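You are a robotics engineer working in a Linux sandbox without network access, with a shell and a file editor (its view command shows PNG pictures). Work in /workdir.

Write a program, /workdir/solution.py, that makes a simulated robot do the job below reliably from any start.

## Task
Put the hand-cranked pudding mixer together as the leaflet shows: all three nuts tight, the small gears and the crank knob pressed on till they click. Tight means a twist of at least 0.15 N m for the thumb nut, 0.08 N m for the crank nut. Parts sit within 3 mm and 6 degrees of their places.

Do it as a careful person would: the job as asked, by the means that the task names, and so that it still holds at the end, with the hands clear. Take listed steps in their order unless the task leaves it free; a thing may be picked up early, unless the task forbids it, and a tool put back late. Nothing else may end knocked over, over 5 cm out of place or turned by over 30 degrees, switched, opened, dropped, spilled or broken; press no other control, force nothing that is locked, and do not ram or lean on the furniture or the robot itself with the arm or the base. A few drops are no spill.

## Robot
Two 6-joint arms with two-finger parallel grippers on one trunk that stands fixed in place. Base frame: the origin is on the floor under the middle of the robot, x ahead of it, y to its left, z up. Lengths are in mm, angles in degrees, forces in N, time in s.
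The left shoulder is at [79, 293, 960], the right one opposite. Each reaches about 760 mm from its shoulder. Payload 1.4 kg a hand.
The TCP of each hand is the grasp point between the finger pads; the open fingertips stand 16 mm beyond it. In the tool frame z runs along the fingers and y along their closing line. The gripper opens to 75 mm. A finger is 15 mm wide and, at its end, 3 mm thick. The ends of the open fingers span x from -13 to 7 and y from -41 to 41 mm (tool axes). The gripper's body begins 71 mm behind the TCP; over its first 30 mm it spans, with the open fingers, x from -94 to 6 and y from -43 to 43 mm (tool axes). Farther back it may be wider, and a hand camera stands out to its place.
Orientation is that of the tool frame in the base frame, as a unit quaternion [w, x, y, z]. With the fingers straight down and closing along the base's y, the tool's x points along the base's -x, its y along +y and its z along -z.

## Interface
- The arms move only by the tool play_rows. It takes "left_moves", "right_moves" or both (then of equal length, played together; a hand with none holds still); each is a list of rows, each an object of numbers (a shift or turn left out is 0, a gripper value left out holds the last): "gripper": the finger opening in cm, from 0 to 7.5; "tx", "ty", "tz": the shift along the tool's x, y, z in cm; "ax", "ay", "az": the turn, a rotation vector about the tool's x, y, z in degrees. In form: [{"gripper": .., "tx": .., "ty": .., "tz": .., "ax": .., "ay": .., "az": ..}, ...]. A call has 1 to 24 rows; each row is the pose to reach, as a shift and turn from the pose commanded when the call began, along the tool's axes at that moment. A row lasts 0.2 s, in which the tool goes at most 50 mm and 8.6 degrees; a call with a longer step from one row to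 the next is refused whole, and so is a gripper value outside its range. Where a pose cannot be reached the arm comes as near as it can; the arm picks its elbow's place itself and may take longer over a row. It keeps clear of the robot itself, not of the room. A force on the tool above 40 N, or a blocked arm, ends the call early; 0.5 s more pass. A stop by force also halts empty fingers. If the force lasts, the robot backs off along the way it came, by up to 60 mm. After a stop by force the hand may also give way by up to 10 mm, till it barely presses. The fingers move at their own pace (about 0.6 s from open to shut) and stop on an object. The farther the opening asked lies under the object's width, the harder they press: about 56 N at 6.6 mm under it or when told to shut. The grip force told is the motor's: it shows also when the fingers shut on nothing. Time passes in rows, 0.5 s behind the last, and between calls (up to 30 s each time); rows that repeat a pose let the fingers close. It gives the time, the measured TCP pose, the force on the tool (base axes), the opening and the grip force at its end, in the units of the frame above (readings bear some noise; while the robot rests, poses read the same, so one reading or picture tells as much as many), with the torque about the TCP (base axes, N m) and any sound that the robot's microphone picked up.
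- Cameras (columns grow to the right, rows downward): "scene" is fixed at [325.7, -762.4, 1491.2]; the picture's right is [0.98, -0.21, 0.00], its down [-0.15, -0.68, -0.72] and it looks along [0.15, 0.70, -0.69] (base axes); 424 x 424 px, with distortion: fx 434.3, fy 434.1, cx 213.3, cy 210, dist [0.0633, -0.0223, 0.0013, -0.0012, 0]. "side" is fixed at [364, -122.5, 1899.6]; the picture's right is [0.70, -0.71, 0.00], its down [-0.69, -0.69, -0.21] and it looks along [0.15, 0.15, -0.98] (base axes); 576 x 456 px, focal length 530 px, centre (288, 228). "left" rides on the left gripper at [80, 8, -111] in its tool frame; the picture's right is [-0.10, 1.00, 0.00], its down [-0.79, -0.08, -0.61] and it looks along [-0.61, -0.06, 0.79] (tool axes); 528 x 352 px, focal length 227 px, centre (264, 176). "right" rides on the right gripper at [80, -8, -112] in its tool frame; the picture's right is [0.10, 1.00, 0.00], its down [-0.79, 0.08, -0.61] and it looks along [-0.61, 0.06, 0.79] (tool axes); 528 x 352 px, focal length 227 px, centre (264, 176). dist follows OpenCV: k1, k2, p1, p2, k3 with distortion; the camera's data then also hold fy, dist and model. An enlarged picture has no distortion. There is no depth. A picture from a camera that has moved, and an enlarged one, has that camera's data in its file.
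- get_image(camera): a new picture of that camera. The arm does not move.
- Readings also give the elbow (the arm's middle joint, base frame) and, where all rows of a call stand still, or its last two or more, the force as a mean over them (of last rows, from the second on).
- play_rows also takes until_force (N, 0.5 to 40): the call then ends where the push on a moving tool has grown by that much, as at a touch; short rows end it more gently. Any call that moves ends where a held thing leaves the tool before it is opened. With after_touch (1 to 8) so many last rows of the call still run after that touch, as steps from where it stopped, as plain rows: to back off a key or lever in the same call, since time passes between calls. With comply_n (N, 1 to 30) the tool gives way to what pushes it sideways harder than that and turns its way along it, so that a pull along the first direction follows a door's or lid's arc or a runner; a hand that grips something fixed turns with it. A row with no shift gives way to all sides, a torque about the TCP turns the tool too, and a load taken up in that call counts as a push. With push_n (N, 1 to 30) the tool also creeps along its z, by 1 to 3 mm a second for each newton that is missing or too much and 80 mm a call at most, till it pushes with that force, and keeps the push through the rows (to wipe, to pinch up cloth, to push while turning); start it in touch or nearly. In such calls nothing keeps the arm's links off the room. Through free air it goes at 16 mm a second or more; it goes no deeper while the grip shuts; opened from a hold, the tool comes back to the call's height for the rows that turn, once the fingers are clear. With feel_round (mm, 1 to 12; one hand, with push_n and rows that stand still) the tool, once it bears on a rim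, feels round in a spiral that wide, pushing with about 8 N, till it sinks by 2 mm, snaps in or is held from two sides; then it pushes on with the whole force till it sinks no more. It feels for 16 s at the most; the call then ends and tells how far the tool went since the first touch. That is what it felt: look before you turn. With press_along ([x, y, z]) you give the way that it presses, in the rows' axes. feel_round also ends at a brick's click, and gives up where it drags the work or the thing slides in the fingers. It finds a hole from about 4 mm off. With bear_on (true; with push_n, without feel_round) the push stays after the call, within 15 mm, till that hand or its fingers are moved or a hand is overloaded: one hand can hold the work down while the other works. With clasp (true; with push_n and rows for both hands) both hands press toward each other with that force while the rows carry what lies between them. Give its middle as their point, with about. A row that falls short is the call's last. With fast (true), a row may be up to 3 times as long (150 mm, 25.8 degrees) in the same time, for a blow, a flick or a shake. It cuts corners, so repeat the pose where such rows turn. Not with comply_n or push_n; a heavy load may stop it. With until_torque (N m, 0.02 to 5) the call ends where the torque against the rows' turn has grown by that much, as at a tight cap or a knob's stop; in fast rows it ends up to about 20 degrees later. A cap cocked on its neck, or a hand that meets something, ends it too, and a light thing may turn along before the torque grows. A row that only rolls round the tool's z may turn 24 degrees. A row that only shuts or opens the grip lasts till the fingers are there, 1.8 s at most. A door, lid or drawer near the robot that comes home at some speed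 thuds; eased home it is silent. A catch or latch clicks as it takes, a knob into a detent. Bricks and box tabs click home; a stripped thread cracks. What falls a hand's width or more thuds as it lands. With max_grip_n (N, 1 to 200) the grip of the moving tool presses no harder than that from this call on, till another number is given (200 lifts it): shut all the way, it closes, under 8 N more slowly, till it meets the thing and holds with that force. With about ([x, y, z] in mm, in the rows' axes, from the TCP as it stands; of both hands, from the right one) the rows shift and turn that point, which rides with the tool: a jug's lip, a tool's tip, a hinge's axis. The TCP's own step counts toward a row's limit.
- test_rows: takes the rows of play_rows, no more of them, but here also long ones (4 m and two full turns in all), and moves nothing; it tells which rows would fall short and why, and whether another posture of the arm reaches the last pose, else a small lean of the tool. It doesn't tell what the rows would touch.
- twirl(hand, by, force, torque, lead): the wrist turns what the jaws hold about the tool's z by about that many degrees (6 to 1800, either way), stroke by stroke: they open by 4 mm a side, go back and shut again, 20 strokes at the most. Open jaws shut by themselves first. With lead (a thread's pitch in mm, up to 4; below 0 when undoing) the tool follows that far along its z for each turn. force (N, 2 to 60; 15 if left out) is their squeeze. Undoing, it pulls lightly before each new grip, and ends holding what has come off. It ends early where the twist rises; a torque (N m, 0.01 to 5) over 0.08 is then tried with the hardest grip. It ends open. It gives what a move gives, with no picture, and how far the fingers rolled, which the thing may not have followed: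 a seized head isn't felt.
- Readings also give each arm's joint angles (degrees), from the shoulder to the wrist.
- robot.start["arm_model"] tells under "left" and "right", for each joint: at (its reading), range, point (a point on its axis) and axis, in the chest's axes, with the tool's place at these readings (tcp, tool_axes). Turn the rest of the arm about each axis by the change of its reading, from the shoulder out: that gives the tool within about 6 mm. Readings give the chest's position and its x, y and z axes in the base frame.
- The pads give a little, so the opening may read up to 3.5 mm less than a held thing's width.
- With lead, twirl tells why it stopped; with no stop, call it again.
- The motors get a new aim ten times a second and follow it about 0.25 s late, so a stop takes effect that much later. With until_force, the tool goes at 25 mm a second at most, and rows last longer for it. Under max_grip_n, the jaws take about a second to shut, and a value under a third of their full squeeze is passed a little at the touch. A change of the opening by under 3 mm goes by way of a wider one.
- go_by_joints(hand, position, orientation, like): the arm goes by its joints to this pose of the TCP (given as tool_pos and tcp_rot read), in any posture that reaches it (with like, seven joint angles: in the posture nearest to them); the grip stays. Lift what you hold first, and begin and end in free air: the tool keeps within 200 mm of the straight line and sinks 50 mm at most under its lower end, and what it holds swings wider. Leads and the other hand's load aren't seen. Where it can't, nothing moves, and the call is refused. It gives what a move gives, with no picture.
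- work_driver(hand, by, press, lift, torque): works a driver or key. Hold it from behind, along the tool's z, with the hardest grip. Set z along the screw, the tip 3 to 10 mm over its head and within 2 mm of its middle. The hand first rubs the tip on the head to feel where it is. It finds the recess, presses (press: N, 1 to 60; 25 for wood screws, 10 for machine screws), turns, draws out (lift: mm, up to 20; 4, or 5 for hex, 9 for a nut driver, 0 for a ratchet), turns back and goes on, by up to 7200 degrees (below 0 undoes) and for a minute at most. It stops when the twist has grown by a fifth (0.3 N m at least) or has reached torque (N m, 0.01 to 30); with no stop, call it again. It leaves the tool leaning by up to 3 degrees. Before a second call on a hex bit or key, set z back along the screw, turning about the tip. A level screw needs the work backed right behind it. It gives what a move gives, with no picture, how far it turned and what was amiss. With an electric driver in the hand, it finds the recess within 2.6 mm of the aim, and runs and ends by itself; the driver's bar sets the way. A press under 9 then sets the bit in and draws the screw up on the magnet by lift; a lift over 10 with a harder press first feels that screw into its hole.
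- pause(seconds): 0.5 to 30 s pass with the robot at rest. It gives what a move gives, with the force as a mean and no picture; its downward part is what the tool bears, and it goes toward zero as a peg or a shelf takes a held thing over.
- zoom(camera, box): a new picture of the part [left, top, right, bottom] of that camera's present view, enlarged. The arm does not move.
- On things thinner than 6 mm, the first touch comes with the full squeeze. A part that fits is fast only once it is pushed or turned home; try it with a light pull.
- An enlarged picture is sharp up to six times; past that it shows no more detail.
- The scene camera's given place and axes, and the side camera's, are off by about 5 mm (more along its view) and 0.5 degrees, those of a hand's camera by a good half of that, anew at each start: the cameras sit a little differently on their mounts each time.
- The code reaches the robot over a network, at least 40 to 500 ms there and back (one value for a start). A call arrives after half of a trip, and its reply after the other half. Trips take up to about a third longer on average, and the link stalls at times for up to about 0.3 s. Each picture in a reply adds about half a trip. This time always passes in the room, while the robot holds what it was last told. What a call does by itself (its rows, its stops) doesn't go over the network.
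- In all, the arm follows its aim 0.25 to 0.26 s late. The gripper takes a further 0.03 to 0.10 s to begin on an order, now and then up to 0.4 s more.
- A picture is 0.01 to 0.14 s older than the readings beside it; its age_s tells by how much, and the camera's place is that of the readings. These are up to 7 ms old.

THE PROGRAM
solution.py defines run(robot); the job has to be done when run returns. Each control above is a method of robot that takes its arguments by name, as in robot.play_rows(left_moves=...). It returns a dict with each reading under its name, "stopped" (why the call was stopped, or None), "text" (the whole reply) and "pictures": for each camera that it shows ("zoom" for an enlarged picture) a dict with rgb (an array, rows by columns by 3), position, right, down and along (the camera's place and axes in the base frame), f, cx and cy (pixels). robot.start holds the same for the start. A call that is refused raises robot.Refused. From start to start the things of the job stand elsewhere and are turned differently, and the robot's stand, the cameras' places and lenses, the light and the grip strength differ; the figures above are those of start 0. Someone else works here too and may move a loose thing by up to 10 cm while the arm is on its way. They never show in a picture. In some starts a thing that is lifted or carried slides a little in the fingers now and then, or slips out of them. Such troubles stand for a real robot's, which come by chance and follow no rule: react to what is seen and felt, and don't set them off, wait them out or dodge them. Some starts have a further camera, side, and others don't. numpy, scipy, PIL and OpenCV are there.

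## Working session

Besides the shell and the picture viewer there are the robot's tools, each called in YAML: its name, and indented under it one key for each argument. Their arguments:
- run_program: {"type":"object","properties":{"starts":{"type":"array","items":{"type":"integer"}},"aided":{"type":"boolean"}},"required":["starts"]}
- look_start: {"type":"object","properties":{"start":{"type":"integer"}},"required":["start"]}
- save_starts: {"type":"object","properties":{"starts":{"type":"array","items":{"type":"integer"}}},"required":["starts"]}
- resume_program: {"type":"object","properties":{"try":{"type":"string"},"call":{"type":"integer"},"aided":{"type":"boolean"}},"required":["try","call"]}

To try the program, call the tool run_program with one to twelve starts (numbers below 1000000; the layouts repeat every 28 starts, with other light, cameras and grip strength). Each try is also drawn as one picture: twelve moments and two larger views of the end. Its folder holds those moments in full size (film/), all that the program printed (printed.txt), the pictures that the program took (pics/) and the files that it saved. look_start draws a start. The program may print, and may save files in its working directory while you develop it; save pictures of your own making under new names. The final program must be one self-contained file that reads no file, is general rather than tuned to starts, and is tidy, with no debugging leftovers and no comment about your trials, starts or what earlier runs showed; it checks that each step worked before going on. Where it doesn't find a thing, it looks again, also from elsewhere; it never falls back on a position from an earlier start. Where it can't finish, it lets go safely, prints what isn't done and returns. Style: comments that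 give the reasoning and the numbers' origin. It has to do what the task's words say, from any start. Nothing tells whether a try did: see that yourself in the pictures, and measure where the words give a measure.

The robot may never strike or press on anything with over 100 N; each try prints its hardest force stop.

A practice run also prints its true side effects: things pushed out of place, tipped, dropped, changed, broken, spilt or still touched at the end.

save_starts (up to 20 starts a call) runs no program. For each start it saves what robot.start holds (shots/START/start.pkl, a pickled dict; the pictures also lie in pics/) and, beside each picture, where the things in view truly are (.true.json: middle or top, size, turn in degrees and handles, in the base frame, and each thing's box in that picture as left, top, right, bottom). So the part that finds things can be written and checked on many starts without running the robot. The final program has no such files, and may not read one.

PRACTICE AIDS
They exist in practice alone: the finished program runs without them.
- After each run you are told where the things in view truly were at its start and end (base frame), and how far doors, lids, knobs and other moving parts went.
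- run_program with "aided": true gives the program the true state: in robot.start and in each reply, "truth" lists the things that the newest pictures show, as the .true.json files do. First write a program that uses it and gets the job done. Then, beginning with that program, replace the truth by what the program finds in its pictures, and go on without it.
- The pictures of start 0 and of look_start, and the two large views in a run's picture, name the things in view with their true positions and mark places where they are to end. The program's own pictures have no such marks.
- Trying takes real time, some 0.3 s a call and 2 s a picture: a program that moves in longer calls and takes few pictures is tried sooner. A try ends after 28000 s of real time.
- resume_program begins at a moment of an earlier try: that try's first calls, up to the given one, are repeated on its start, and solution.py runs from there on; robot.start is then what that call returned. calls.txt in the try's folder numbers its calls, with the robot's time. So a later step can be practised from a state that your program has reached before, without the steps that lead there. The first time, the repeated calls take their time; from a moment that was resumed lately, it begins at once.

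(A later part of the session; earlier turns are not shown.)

```bash
cd /workdir; cat src/30* src/50*
```

```text
# ======================================================================================
# Pictures, and fitting shapes to their edges
# ======================================================================================

def sample(image, pixels):
    grid = np.asarray(pixels, np.float32).reshape(len(pixels), -1, 2)
    values = cv2.remap(image, grid, None, cv2.INTER_LINEAR, borderMode=cv2.BORDER_REPLICATE)
    return values.reshape(np.shape(pixels)[:-1] + image.shape[2:])


class View:
    """A picture with the pose T of its camera (x right, y down, z along the view)."""

    def __init__(self, picture, T=None, cover=()):
        self.rgb = np.asarray(picture["rgb"])
        self.size = np.array(self.rgb.shape[1::-1])
        self.f = float(picture["f"])
        self.centre = np.array([picture["cx"], picture["cy"]]) - 0.5     # pixel middles
        if picture.get("dist") is not None:
            lens = np.array([[self.f, 0, self.centre[0]], [0, self.f, self.centre[1]], [0, 0, 1]])
            self.rgb = cv2.undistort(self.rgb, lens, np.array(picture["dist"], float))
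        self.told = camera_pose(picture)
        self.T = self.told if T is None else T
        self.cover = list(cover)        # (shape, pose in the camera's frame): the own hand
        self._blurred = {}

    @property
    def eye(self):
        return self.T[:3, 3]

    def moved(self, T):
        """The same picture, taken as from another pose, with nothing known to hide it."""
        view = copy.copy(self)
        view.T, view.cover = T, []
        return view

    def frame(self, points, margin):
        """A box to enlarge that holds the points; six times is the most that gains detail."""
        pixels = self.pixels(points)
        low, high = pixels.min(0), pixels.max(0)
        share = ((high - low + 2 * margin * self.scale(np.mean(points, 0))) / self.size).max()
        size = np.round(self.size * np.clip(share, 1 / 6, 1))
        corner = np.clip(np.round((low + high - size) / 2), 0, self.size - size)
        return np.r_[corner, corner + size].astype(int).tolist()

    def local(self, points):
        return (points - self.eye) @ self.T[:3, :3]

    def pixels(self, points):
        local = self.local(np.asarray(points, float))
        return self.f * local[..., :2] / np.maximum(local[..., 2:], 1.0) + self.centre

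    def rays(self, pixels):
        flat = (np.asarray(pixels, float) - self.centre) / self.f
        return np.concatenate([flat, np.ones_like(flat[..., :1])], -1) @ self.T[:3, :3].T

    def on_plane(self, pixels, z):
        rays = self.rays(pixels)
        return self.eye + rays * (z - self.eye[2]) / np.minimum(rays[..., 2:], -1e-3)

    def scale(self, point):
        """Pixels to the mm at that point."""
        return self.f / max(self.local(np.asarray(point, float))[2], 40.0)

    def shows(self, points, things=(), margin=3):
        """Which points are in the picture and not behind the hand or the (shape, pose) things."""
        pixels = self.pixels(points)
        shown = ((pixels > margin) & (pixels < self.size - 1 - margin)).all(1)
        shown &= self.local(points)[:, 2] > 20
        blockers = [(shape, self.T @ T, 1.2) for shape, T in self.cover]
        for shape, T, grow in blockers + [(shape, T, 0.0) for shape, T in things]:
            back = inv(T)
            shown[shown] = ~shape.hides(apply(back, self.eye), apply(back, points[shown]), grow)
        return shown

    def blurred(self, sigma):
        if sigma not in self._blurred:
            self._blurred[sigma] = cv2.GaussianBlur(self.rgb.astype(np.float32), (0, 0), sigma)
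        return self._blurred[sigma]

    def grain(self, sigma):
        """Edge strength times (cos, sin) of twice the edge's angle, spread by `sigma` pixels.

        Clutter averages out to nothing in such a map, while an outline adds up."""
        if ("grain", sigma) not in self._blurred:
            image = self.blurred(0.8)
            gx, gy = (cv2.Sobel(image, cv2.CV_32F, *d, scale=0.25) for d in ((1, 0), (0, 1)))
            level = (image.mean(2) + 25) ** 2
            parts = np.dstack([(gx * gx - gy * gy).sum(2), 2 * (gx * gy).sum(2)]) / level[..., None]
            parts /= np.linalg.norm(parts, axis=2, keepdims=True) + 0.15 ** 2
            self._blurred["grain", sigma] = cv2.GaussianBlur(parts, (0, 0), sigma) * math.hypot(1, sigma / 1.4)
        return self._blurred["grain", sigma]

    def agreement(self, edges, poses, blur, most=160):
        """For each pose: how well the picture's grain follows the edges (own frame), within `blur` mm."""
        if len(edges[0]) < 8 or not len(poses):
            return np.zeros(len(poses))
        some = np.linspace(0, len(edges[0]) - 1, min(most, len(edges[0]))).astype(int)
        points, tangents, weights = (part[some].astype(np.float32) for part in edges)
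        local = (inv(self.T) @ poses).astype(np.float32)
        x, y, z = (local[:, k, :3] @ points.T + local[:, k, 3:] for k in range(3))
        dx, dy, dz = (local[:, k, :3] @ tangents.T for k in range(3))
        z = np.maximum(z, 20)
        x, y = x / z, y / z
        dx, dy = dx - x * dz, dy - y * dz
        u, v = (np.float32(self.f) * part + np.float32(mid) for part, mid in zip((x, y), self.centre))
        image = self.grain(max(1, round(blur * self.f / float(np.median(z[:, 0])))))
        grain = np.concatenate([cv2.remap(image, u[k:k + 30000], v[k:k + 30000], cv2.INTER_LINEAR)
                                for k in range(0, len(u), 30000)])      # remap's limit is 32767 rows
        match = (grain[..., 0] * (dy * dy - dx * dx) - grain[..., 1] * 2 * dx * dy) / (dx * dx + dy * dy + 1e-9)
        return np.minimum(match, 1) @ weights / weights.sum()

    def outline(self, shape, T, things=()):
        """The shape's visible edge samples (own frame): points, tangents, weights."""
        points, tangents, weights = shape.edges(apply(inv(T), self.eye))
        shown = self.shows(apply(T, points), [(shape, T), *things])
        return points[shown], tangents[shown], weights[shown]

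    def across(self, points, tangents):
        """Pixels of edge points, and unit vectors across the edge there."""
        pixels = self.pixels(points)
        along = unit(self.pixels(points + 0.1 * tangents) - pixels)
        return pixels, np.stack([-along[..., 1], along[..., 0]], -1)

    def steps_near(self, pixels, normals, reach, keep=4):
        """The strongest colour steps within `reach` pixels across each edge sample.

        Returns their offsets in pixels and their strengths (0 to 1). Strength is contrast
        relative to the brightness there, so that shade and sunlight count alike."""
        stride = max(1, round(reach / 14))
        offsets = np.arange(-math.ceil(reach / stride) - 2, math.ceil(reach / stride) + 3) * stride
        line = pixels[:, None] + offsets[:, None] * normals[:, None]
        along = np.stack([normals[:, 1], -normals[:, 0]], 1)[:, None] * 1.5 * stride
        image = self.blurred(0.7 * stride)
        before, middle, after = (sample(image, line + k * along) for k in (-1, 0, 1))
        profile = (before + middle + after) / 3
        slope = np.linalg.norm(profile[:, 2:] - profile[:, :-2], axis=2)
        askew = np.linalg.norm(after - before, axis=2)[:, 1:-1] / 1.5
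        contrast = np.maximum(slope - askew, 0) / (profile[:, 1:-1].mean(2) + 25)
        left, peak, right = slope[:, :-2], slope[:, 1:-1], slope[:, 2:]
        strength = contrast[:, 1:-1] ** 2 / (contrast[:, 1:-1] ** 2 + 0.12 ** 2)
        strength *= (peak >= left) & (peak > right)
        place = offsets[2:-2] + stride * (right - left) / (2 * np.maximum(2 * peak - left - right, 1e-3))
        best = np.argsort(-strength, 1)[:, :keep]
        return np.take_along_axis(place, best, 1), np.take_along_axis(strength, best, 1)


def camera_pose(picture):
    axes = np.c_[picture["right"], picture["down"], picture["along"]]
    return pose(picture["position"], Rotation.from_matrix(axes).as_matrix())


class Fit:
    """A fitted pose T, the share `score` of its visible edges that the pictures bear out,
    their length `seen` in mm, and the information matrix `info` (mm, degrees) of T."""

    def __init__(self, T, score=0.0, seen=0.0, info=None):
        self.T, self.score, self.seen = T, score, seen
        self.info = np.zeros((6, 6)) if info is None else info


def edge_terms(view, shape, T, things, reach):
    """For the visible samples: how each moves across its edge per step of T (pixels), the
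    picture's steps near it, their strengths, the sample's weight, and pixels to the mm."""
    points, tangents, weights = view.outline(shape, T, things)
    if len(points) < 4:
        return None
    points = apply(T, points)
    pixels, normals = view.across(points, tangents @ T[:3, :3].T)
    local = view.local(points)
    scale = view.f / local[:, 2]
    sway = np.c_[normals, -(normals * local[:, :2]).sum(1) / local[:, 2]] * scale[:, None]
    sway = sway @ view.T[:3, :3].T
    rows = np.c_[sway, np.radians(np.cross(points - T[:3, 3], sway))]
    offsets, strengths = view.steps_near(pixels, normals, max(3.0, reach * np.median(scale)))
    return rows, offsets, strengths, weights, scale


def fit(views, shape, T, spread, things=(), reach=2.0, anchor=None):
    """Draw the shape from pose T onto the edges in the views.

    `spread` holds six standard deviations (or their covariance) round `anchor` (T if left
    out); `reach` is how far in mm the edges may lie from where T puts them."""
    spread = np.asarray(spread, float)
    prior = np.linalg.inv(spread) if spread.ndim == 2 else np.diag(spread ** -2.0)
    anchor = T if anchor is None else anchor
    reaches = [reach]
    while reaches[-1] > 0.7:
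        reaches.append(reaches[-1] / 2.2)
    for reach in reaches + reaches[-1:]:
        terms = [t for t in (edge_terms(v, shape, T, things, reach) for v in views) if t]
        if not terms:
            return Fit(T)
        rows, offsets, strengths, weights, scale = map(np.concatenate, zip(*terms))
        step, pull = np.zeros(6), gap(anchor, T)
        for width in (0.6, 0.5, 0.4, 0.3, 0.3, 0.3):
            # Each sample is shared among its steps by their nearness; 0.15 stands for "none".
            sigma = np.maximum(width * reach * scale, 0.7)
            miss = offsets - (rows @ step)[:, None]
            like = strengths * np.exp(-0.5 * (miss / sigma[:, None]) ** 2)
            share = like / (like.sum(1, keepdims=True) + 0.15) * (weights / sigma ** 2)[:, None]
            info = rows.T @ (rows * share.sum(1)[:, None])
            step = np.linalg.solve(info + prior, rows.T @ (share * offsets).sum(1) + prior @ pull)
        T = nudged(T, step)
    miss = (offsets - (rows @ step)[:, None]) / np.maximum(0.3 * scale, 0.9)[:, None]
    borne = (strengths * np.exp(-0.5 * miss ** 2)).max(1)
    return Fit(T, float(borne @ weights / weights.sum()), weights.sum() * shape.pitch, info)


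def poses_at(xs, ys, zs, yaws):
    """Upright poses on a grid."""
    x, y, z, yaw = (part.ravel() for part in np.meshgrid(xs, ys, zs, np.radians(yaws)))
    poses = np.tile(np.eye(4), (len(x), 1, 1))
    poses[:, :3, 3] = np.c_[x, y, z]
    poses[:, 0, 0], poses[:, 1, 0] = np.cos(yaw), np.sin(yaw)
    poses[:, 1, 1], poses[:, 0, 1] = np.cos(yaw), -np.sin(yaw)
    return poses


def peaks(poses, scores, count, apart):
    """The best poses that lie at least `apart` mm from each other, with their scores."""
    found, scores = [], scores.copy()
    while len(found) < count and len(scores) and scores.max() > 0:
        best = scores.argmax()
        found.append((poses[best], scores[best]))
        scores[np.linalg.norm(poses[:, :3, 3] - poses[best, :3, 3], axis=1) < apart] = 0
    return found


# ======================================================================================
# An arm: where it truly is by its readings, its moves and its camera
# ======================================================================================

class Trouble(Exception):
    """A step did not go as it should."""


def between(A, B, pace):
    """Even steps from pose A to pose B, each of at most `pace` mm and 7.4 degrees: the 24 rows of
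    a call then stay under half a turn."""
    step = gap(B, A)
    count = max(1, math.ceil(max(norm(step[:3]) / pace, norm(step[3:]) / 7.4)))
    return [nudged(A, step * (k + 1) / count) for k in range(count)]


class Arm:
    """Poses are true ones in the table's frame, unless they are called `read` or `aim`."""

    # What lies between readings and truth: shift (mm) and tilt of the arm's base, the joints'
    # offsets, their sag per N m of gravity, a turn of the tool (degrees). The first row is the
    # usual value on this type of arm, the second how much it varies.
    USUAL = np.array([0, 0, 0, 0, -0.8, 0, 0, 0, 0, 0, 0, 0, 0, 0.03, 0.02, 0.3, 0.85, 0, 0, 0, 0.0])
    VARIES = np.array([12, 6, 5, 0.3, 0.35, 0.01, 0.7, 0.7, 1, 3, 2.5, 3.5, 0.01, 0.02, 0.08, 0.12, 0.3, 0.01,
                       0.15, 0.1, 0.01])
    PLAY = np.array([0.11, 0.05, 0.04, 0.04, 0.06, 0.06])       # slack in the joints, degrees

    def __init__(self, robot, name):
        self.robot, self.name = robot, name
        model, chest = robot.start["arm_model"][name], np.round(robot.start["chest position"])
        self.linkage = Linkage(chest + [*model["point"][0][:2], model["point"][1][2]])
        self.side = 1 if name == "left" else -1
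        self.errors = self.USUAL.copy()
        self.take(robot.start)
        self.aim, self.lag, self.tries = self.read, np.zeros(6), 0
        self.told_mounts = [inv(self.read) @ camera_pose(robot.start["pictures"][name])]
        self.mount = self.told_mount = self.told_mounts[0]      # the camera in the tool's frame
        self.camera = View(robot.start["pictures"][name])
        self.held, self.hold = None, None       # the thing in the fingers, and its pose there

    def take(self, reply):
        w, x, y, z = reply[self.name + "_tcp_rot"]
        self.read = pose(reply[self.name + "_tool_pos"], Rotation.from_quat([x, y, z, w]).as_matrix())
        self.opening = reply[self.name + "_grip_width"]
        self.force = np.array(reply[self.name + "_contact_force"], float)
        self.reply = reply

    def call(self, control, **arguments):
        self.take(getattr(self.robot, control)(**arguments))
        return self.reply

    # ---- readings and truth ----

    def base_error(self):
        return nudged(pose(self.linkage.base), self.errors[:6]) @ pose(-self.linkage.base)

    def model(self, q, point=None):
        """The true pose at the joint readings q. Given a point that rides with the tool, also
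        how it shifts and turns with each of the errors."""
        weight = self.linkage.weight(q)
        T, points, axes = self.linkage.chain(q + self.errors[6:12] + self.errors[12:18] * weight)
        B = self.base_error()
        T = B @ T @ pose(R=rot(self.errors[18:]))
        if point is None:
            return T
        points = np.r_[[B[:3] @ [*self.linkage.base, 1]] * 3, apply(B, points), [T[:3, 3]] * 3]
        axes = np.r_[np.eye(3), axes @ B[:3, :3].T, T[:3, :3].T]
        turns = np.c_[np.radians(np.cross(axes, point - points)), axes].T
        return T, np.c_[np.eye(6)[:, :3], turns[:, :9], turns[:, 3:9] * weight, turns[:, 9:]]

    def truly(self, read):
        return self.model(self.linkage.joints(read, nearest=True))

    @property
    def T(self):
        return self.truly(self.read)

    def joints_for(self, T, spare=2.0):
        """The joint readings at which the tool is truly at T; None if it can't get there."""
        q = self.linkage.joints(inv(self.base_error()) @ T @ pose(R=rot(-self.errors[18:])))
        if q is None:
            return None
        read = q - self.errors[6:12] - self.errors[12:18] * self.linkage.weight(q)
        return read if self.linkage.allows(q, spare) and self.linkage.allows(read, spare) else None

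    def reading_for(self, T):
        q = self.joints_for(T, spare=0.0)
        if q is None:
            raise Trouble(f"the {self.name} arm can't reach {T[:3, 3].round()}")
        return self.linkage.chain(q)[0]

    # ---- moves ----

    def play(self, aims, opening=None, **options):
        """Play poses (as read) as rows. Returns why the robot stopped early, if it did."""
        for first in range(0, len(aims), 24):
            rows = []
            for aim in aims[first:first + 24]:
                step = inv(self.aim) @ aim
                numbers = np.r_[step[:3, 3] / 10, rot_vector(step)].round(4).tolist()
                rows.append(dict(zip(("tx", "ty", "tz", "ax", "ay", "az"), numbers)))
                if opening is not None:
                    rows[-1]["gripper"] = float(opening) / 10
            reply = self.call("play_rows", **{self.name + "_moves": rows}, **options)
            stopped = reply["stopped"]
            if "as far as the arm can" in reply["text"] or norm(gap(aim, self.read)[:3]) > 45:
                stopped = stopped or "a row fell short"
            # After a stop, or when the robot has steered by itself, only the reading tells the aim.
            self.aim = aim
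            if stopped or "push_n" in options:
                self.aim, self.lag, self.tries = self.read, np.zeros(6), 0
            if stopped:
                return stopped
        return None

    def line(self, aim, pace=30.0):
        """Rows from the present aim straight to another, `pace` mm or 7.4 degrees at a time."""
        return between(self.aim, aim, pace)

    def follow(self, legs, opening=None, paces=(25, 44, 25)):
        """Go along lists of joint readings, waiting a row after each so as not to cut the corner."""
        aims, self.lag, self.tries = [self.aim], np.zeros(6), 0
        for leg, pace in zip(legs, paces):
            poses = [self.linkage.chain(q)[0] for q in leg]
            if len(between(poses[0], poses[-1], 1.0)) > 1 or leg is legs[-1]:
                for T, after in zip(poses, poses[1:] + [None]):
                    if after is None or len(between(aims[-1], after, pace)) > 1:
                        aims += between(aims[-1], T, pace)
                aims.append(aims[-1])
        stopped = self.play(aims[1:], opening)
        if stopped:
            raise Trouble(f"the {self.name} arm was stopped on its way: {stopped}")

    def aim_for(self, T):
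        return nudged(self.reading_for(T), -self.lag)

    def move(self, T, pace=30.0, opening=None, **options):
        return self.play(self.line(self.aim_for(T), pace), opening, **options)

    def approach(self, T, times=1):
        """Come down on pose T from just above and aside.

        Friction and play leave the tool a few millimetres off its aim, but always by the same
        `lag`, give or take half a millimetre, when it comes the same way. So each try improves
        the mean of that lag, and the move may go on straight down without a swerve."""
        aside = unit(np.cross(UP, T[:3, 3] - self.linkage.base))
        for _ in range(times):
            aim = self.aim_for(T)
            via = shifted(aim, 5 * UP + 2.5 * aside)
            stopped = self.play(self.line(via, 12) + [via, shifted(aim, 2.5 * UP), aim])
            if stopped:
                raise Trouble(f"the {self.name} arm was stopped: {stopped}")
            self.tries += 1
            self.lag = self.lag + (gap(self.read, aim) - self.lag) / min(self.tries, 4)

    def rest(self, seconds=0.5):
        self.call("pause", seconds=seconds)

    # ---- the camera ----

    def cover(self):
        """What rides with the camera and hides its view."""
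        back = inv(self.mount)
        hand = [(finger_shape(self.opening, edges=False), back)]
        return hand + ([(self.held.shape, back @ self.hold)] if self.held else [])

    def picture(self, points=None, margin=0.0):
        """A view of the hand camera; given points, enlarged round them with `margin` mm to spare."""
        if points is None:
            picture = self.robot.get_image(camera=self.name)["pictures"][self.name]
        else:
            self.camera.T = self.T @ self.mount
            box = self.camera.frame(points, margin)
            picture = self.robot.zoom(camera=self.name, box=box)["pictures"]["zoom"]
        # The arm creeps after a move, and the picture's own data tell where to.
        self.told_camera = camera_pose(picture)
        self.read = self.told_camera @ inv(self.told_mount)
        return View(picture, self.T @ self.mount, self.cover())

    def compare_mount(self):
        """Straight after a picture at rest: learn where the readings put the camera on the tool."""
        self.rest()
        self.told_mounts.append(inv(self.read) @ self.told_camera)
        steps = [gap(T, self.told_mounts[0]) for T in self.told_mounts]
        self.told_mount = nudged(self.told_mounts[0], np.median(steps, 0))

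    def find_mount(self, views):
        """The camera sits some millimetres off its told place; the open fingers show by how much."""
        views = [view.moved(self.told_mount) for view in views]
        fingers, spread = finger_shape(self.opening), [3, 3, 3.5, 0.25, 0.25, 0.25]
        fits = [fit(views, fingers, pose([x, y, 0]), spread, reach=3, anchor=np.eye(4))
                for x in (-4, 0, 4) for y in (-4, 0, 4)]
        best = max(fits, key=lambda found: found.score)
        self.mount = inv(best.T) @ self.told_mount
        return best.score


def calibrate(arms, sightings, T):
    """Fit the arms' errors, and the pose T of one upright thing, to sightings of that thing.

    A sighting is (arm, joint readings, the thing's pose in the camera's frame, its covariance
    there). Returns the thing's pose and how many standard deviations each sighting is off."""
    size = len(Arm.USUAL)
    weights = np.ones(len(sightings))
    for _ in range(6):
        H = np.diag(np.r_[np.tile(Arm.VARIES ** -2, len(arms)), 1e-4, 1e-4, 1e-4])
        b = H @ np.r_[np.concatenate([Arm.USUAL - arm.errors for arm in arms]), 0, 0, 0]
        misfits = []
        for (arm, q, seen, covariance), weight in zip(sightings, weights):
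            tool, rates = arm.model(q, T[:3, 3])
            camera = tool @ arm.mount
            turn, slack = np.kron(np.eye(2), camera[:3, :3]), rates[:, 6:12] * Arm.PLAY
            info = np.linalg.inv(turn @ covariance @ turn.T + slack @ slack.T)
            J = np.zeros((6, len(b)))
            J[:, arms.index(arm) * size:][:, :size] = rates
            J[:, -3:] = -np.eye(6)[:, [0, 1, 5]]
            miss = gap(T, camera @ seen)
            H += weight * J.T @ info @ J
            b += weight * J.T @ info @ miss
            misfits.append(math.sqrt(miss @ info @ miss / 6))
        step = np.linalg.solve(H, b)
        for k, arm in enumerate(arms):
            arm.errors = arm.errors + step[k * size:][:size]
        T = nudged(T, np.r_[step[-3:-1], 0, 0, 0, step[-1]])
        if norm(step) < 3:      # once it has closed in, let outliers count less
            weights = 1 / (1 + (np.array(misfits) / 2.5) ** 2)
    return T, misfits
```

```bash
cd /workdir; cat src/60* src/65*
```

```text
# ======================================================================================
# Keeping clear: a height map of the table, and ways and viewpoints over it
# ======================================================================================

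class Relief:
    """Heights of the things on the table, over a `level` that holds wherever nothing is known."""

    CELL, CORNER, CELLS = 2.0, np.array([0, -1000]), np.array([500, 1000])

    def __init__(self, things=(), level=TABLE):
        self.heights = {0: np.full(self.CELLS, level, np.float32)}
        solids = [apply(thing.T, corners) for thing in things for corners in thing.shape.hulls]
        for corners in sorted(solids, key=lambda corners: corners[:, 2].max()):
            outline = cv2.convexHull(self.cells(corners)[:, ::-1].astype(np.int32))
            cv2.fillConvexPoly(self.heights[0], outline, max(level, float(corners[:, 2].max())))

    def cells(self, points):
        return np.clip(np.round((points[..., :2] - self.CORNER) / self.CELL), 0, self.CELLS - 1).astype(int)

    def under(self, points, beside=0):
        """The greatest height within `beside` mm of each point."""
        if beside not in self.heights:
            width = 2 * round(beside / self.CELL) + 1
            disc = cv2.getStructuringElement(cv2.MORPH_ELLIPSE, (width, width))
            self.heights[beside] = cv2.dilate(self.heights[0], disc)
        cells = self.cells(points)
        return self.heights[beside][cells[..., 0], cells[..., 1]]

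    def room(self, points, beside):
        """The least height of the points over what lies within `beside` mm of them."""
        return float((points[..., 2] - self.under(points, beside)).min())


def in_own_way(arm, points):
    """Whether a hand there comes too near the robot's stand, its trunk or the arm's own foot.

    The numbers bound the poses that test_rows turns down."""
    x, y, z = points.T
    foot = np.hypot(x - arm.linkage.base[0], y - arm.linkage.base[1]) < 95
    return bool((((z < 875) & (x < 205)) | foot | ((y * arm.side < 150) & (x < 130))).any())


def body_of(arm, opening=None):
    """Points on the hand and what it holds, in the tool's frame."""
    points = hand_points(round(arm.opening if opening is None else opening), arm.side)
    return np.r_[points, apply(arm.hold, arm.held.kind.points)] if arm.held else points


def straight(arm, A, B):
    """Joint readings along the straight line from pose A to pose B; None if it leaves the reach."""
    step = gap(B, A)
    count = math.ceil(max(norm(step[:3]) / 6, norm(step[3:]) / 2, 1))
    path = [arm.joints_for(nudged(A, step * k / count), spare=0.0) for k in range(count + 1)]
    return None if any(q is None for q in path) else path


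def swing(a, b):
    """Joint readings from a to b, all joints moving evenly."""
    return list(np.linspace(a, b, math.ceil(np.abs(b - a).max() / 1.2) + 2))


def raised(arm, T, height):
    """Pose T lifted to that height, and drawn in toward the arm's base as far as its reach asks."""
    inward = unit((arm.linkage.base - T[:3, 3]) * [1, 1, 0])
    lift = max(height - T[2, 3], 0.0)
    for share in (0, 0.15, 0.3, 0.6, 1.0):
        high = shifted(T, lift * (UP + share * inward))
        if arm.joints_for(high, spare=0.5) is not None:
            return high
    return T


def way_to(arm, T, relief, margin, opening=None):
    """Three legs of joint readings that lead to pose T: up, across and down, as low as the margin allows.

    Leaving and arriving, the hand may be nearer than the margin, but no nearer than it ends up."""
    start, body = arm.T, body_of(arm, max(arm.opening, opening or 0))

    def room(path, beside):
        places = [apply(arm.model(q), body) for q in path[::3] + path[-1:]]
        if any(in_own_way(arm, points) for points in places[1:-1]):
            return -math.inf
        return min(relief.room(points, beside) for points in places)

    # Where the even swing passes too near the robot, a stop halfway with the elbow opened helps.
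    for bulge in (0, 25):
        for height in [-1000] + [max(start[2, 3], T[2, 3]) + more for more in (0, 20, 45, 80, 120, 180, 250)]:
            up, down = straight(arm, start, raised(arm, start, height)), straight(arm, raised(arm, T, height), T)
            if up is None:      # at the very edge of the reach
                up = [arm.linkage.joints(arm.read, nearest=True)]
            if down is None:
                continue
            halfway = (up[-1] + down[0]) / 2 + bulge * np.array([0, 0.5, -1, 0.3, 0, 0])
            across = swing(up[-1], halfway) + swing(halfway, down[0])
            if (arm.linkage.allows(halfway, 0) and room(across, 14) > margin
                    and room(up, 2) > min(room(up[:1], 2) - 1, 4) and room(down, 2) > min(room(down[-1:], 2) - 1, 4)):
                return up, across, down
    raise Trouble(f"the {arm.name} arm has no clear way to {T[:3, 3].round()}")


def viewpoints(arm, point, distances, relief, margin, furthest):
    """Clear poses, as (pose, joints, turn, tilt), whose camera sees the point past the fingertips.

    No part of the hand goes beyond x = `furthest`, behind which the leaflet stands."""
    out = point - arm.linkage.base
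    body, found = body_of(arm), []
    for distance in distances:
        # The fingers hide the lower half of the picture; this ray is the middle of the upper half.
        seen = arm.mount[:3, 3] + distance * np.array([-0.34, 0, 0.94])
        for turn in (0, -25, 25, -50, 50, -75, 75, -100, 100):
            for tilt in (0, -15, 15, 30, 45):
                R = facing(math.degrees(math.atan2(out[1], out[0])) + turn, tilt)
                T = pose(point - R @ seen, R)
                q = arm.joints_for(T, spare=6.0)
                # Nearer than 220 mm to the trunk, or far across it, the other arm would be in the way.
                if q is not None and T[0, 3] > 220 and -75 < q[0] * arm.side < 80:
                    points = apply(T, body)
                    if relief.room(points, 14) > margin and points[:, 0].max() < furthest and not in_own_way(arm, points):
                        found.append((T, q, turn, tilt))
    return found


# ======================================================================================
# Planning: which hand takes a part how, so that it can also put it where it belongs
# ======================================================================================

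class Grip:
    """A way to hold a part. hold: its pose in the tool's frame; gape: the opening next to it."""

    def __init__(self, kind, handle, turn, tilt, spare=14.0):
        point, self.width, _ = kind.handles[handle]
        self.kind, self.handle, self.tilt, self.gape = kind, handle, tilt, min(self.width + spare, 75.0)
        self.cost = abs(tilt) / 12 + 2.5 * (handle > 0) + 2 * (spare < 14)
        # A fingertip is a wedge whose end spans x = -4 to 6 at z = 15 to 16. The handle's upright
        # line leaves by that end, and one of these corners is the lowest point.
        R = facing(turn, tilt)
        tip = np.array([1 + 2.5 * math.sin(math.radians(tilt)), 0, 15])
        drop = -((np.array([[5.8, 0, 16], [-3, 0, 16]]) - tip) @ R[2]).min()
        self.hold = inv(pose(point + drop * UP - R @ tip, R))
        # How high over its grip the hand waits: clear of a low part, and round a tall one's tip.
        self.rise = min(kind.height - point[2] + 14, 30.0)


@functools.lru_cache(None)
def grips_of(kind, makeshift):
    """The grips in which the hand is clear of the part itself. Beyond 56 degrees of tilt the
    camera hangs lower than any part."""
    tilts = (0, 10, 20, 30, 38, 45, 50, 53, 56)
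    if makeshift:
        grips = [Grip(kind, handle, turn + more, tilt, 7.0) for handle, (_, _, turns) in enumerate(kind.handles)
                 for turn in turns for more in ((0, 7.5) if turns is ANY else (0,)) for tilt in (-24, -12) + tilts]
    else:
        grips = [Grip(kind, 0, turn, tilt) for turn in kind.handles[0][2] for tilt in tilts]
    thing = Thing(kind, upright([500, 0, TABLE]))
    relief = Relief([thing], 0)
    return [grip for grip in grips
            if relief.room(apply(thing.T @ inv(grip.hold), hand_points(round(grip.width + 16), 1)), 0) > 1]


def hover_over(arm, T, rise):
    """Where the hand waits and looks before it goes to pose T round a part: `rise` mm higher,
    and drawn back along the fingers if it must be."""
    for back in (0.0, 0.5, 1.0):
        way = (1 - back) * UP - back * T[:3, 2]
        hover = shifted(T, rise * way / way[2])
        if arm.joints_for(shifted(hover, 6 * UP)) is not None:
            return hover
    return None


def strain(arm, T, opening, relief):
    """How awkward a pose of the hand is: 0 if not at all, None if it is out of the question."""
    q = arm.joints_for(T, spare=2.5)
    if q is None or not -80 < q[0] * arm.side < 85:
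        return None
    hand = hand_points(round(opening), arm.side)
    points, tips = apply(T, hand), hand[:, 2] > -25
    if relief.room(points[tips], 0) < 1 or relief.room(points[~tips], 6) < 3 or in_own_way(arm, points):
        return None
    cramped = sum(relief.room(points[tips], beside) < 1 or relief.room(points[~tips], 2 * beside + 4) < 7
                  for beside in (2, 4, 8))
    spare = min((q - arm.linkage.LOW).min(), (arm.linkage.HIGH - q).min())
    return 1.2 * cramped + max(0, 12 - spare) / 4 + abs(q[5]) / 200


class Move:
    """An arm takes a part in a grip and brings it to the pose `goal`."""

    def __init__(self, cost, arm, grip, goal=None):
        self.cost, self.arm, self.grip, self.goal = cost, arm, grip, goal


def takings(arms, kind, T, relief, makeshift=False):
    """The ways to take a part that stands at T, best first; the relief is that of all else."""
    found = []
    for arm in arms:
        for grip in grips_of(kind, makeshift):
            tool = T @ inv(grip.hold)
            cost = strain(arm, tool, grip.gape, relief)
            if cost is not None:
                hover = hover_over(arm, tool, grip.rise)
                if hover is not None and strain(arm, hover, grip.gape, relief) is not None:
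                    found.append(Move(cost + grip.cost, arm, grip))
    return sorted(found, key=lambda move: move.cost)


def bringing(takes, goals, rise, relief):
    """The best of those ways that also brings the part down on one of the goals from `rise` mm above."""
    best, tried = None, set()
    for take in takes:
        if best and best.cost <= take.cost:
            break
        if take.grip.kind.spins is ANY:       # then all headings of the hand come to the same
            if (take.arm, take.grip.tilt) in tried:
                continue
            tried.add((take.arm, take.grip.tilt))
        for goal in goals:
            tool = goal @ inv(take.grip.hold)
            cost = strain(take.arm, tool, take.grip.gape, relief)
            if cost is not None and (not best or take.cost + cost < best.cost):
                if take.arm.joints_for(shifted(tool, rise * UP)) is not None:
                    best = Move(take.cost + cost, take.arm, take.grip, goal)
    return best


def spun(seats, spins):
    return [seat @ upright([0, 0, 0], spin) for seat in seats for spin in spins]


def reach_of(arms, point):
    """The arm that is nearest to a point, and its distance as seen from above."""
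    return min(((norm((point - arm.linkage.base)[:2]), arm) for arm in arms), key=lambda pair: pair[0])[::-1]


def rim_grips():
    """Poses of the tool, in the bowl's frame, with a finger on either side of its wall.

    The wall leans out by 12 degrees, and its middle is at radius 90 where the fingertips come."""
    return [upright([0, 0, 0], round_by) @ pose([90, 0, 73], rot([0, 11.9, 0]) @ facing(flip, tilt)) @ pose([-1, 0, -15])
            for round_by in range(0, 360, 15) if 40 < round_by % 180 < 140 for flip in (90, -90) for tilt in (0, 15)]


def slide_poses(A, B):
    step = gap(B, A)
    count = math.ceil(max(norm(step[:3]) / 15, abs(step[5]) / 7, 1))
    return [nudged(A, step * k / count) for k in range(count + 1)]


def swept_by(poses, things):
    """Those of the things that the bowl would touch, or come to stand too near to, on its slide.

    Low things only meet its foot; but where it ends, the hand must be able to reach them."""
    middles = np.array([T[:2, 3] for T in poses])
    ears = np.array([apply(T, [way * STUD, 0, 0])[:2] for T in poses for way in (-1, 1)])
    found = []
    for thing in things:
        points = apply(thing.T, thing.kind.rim)[:, None, :2]
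        from_middle = np.linalg.norm(points - middles, axis=2)
        if thing.kind.handles:
            tall = thing.kind.height > 60
            near = from_middle.min() < (108 if tall else 97) or from_middle[:, -1].min() < 112
            near |= tall and np.linalg.norm(points - ears, axis=2).min() < 38
            near &= from_middle[:, 1:].min() < from_middle[:, 0].min() + 1 or tall
        else:
            near = from_middle[:, 1:].min() < min(88, from_middle[:, 0].min())
        if near:
            found.append(thing)
    return found
```

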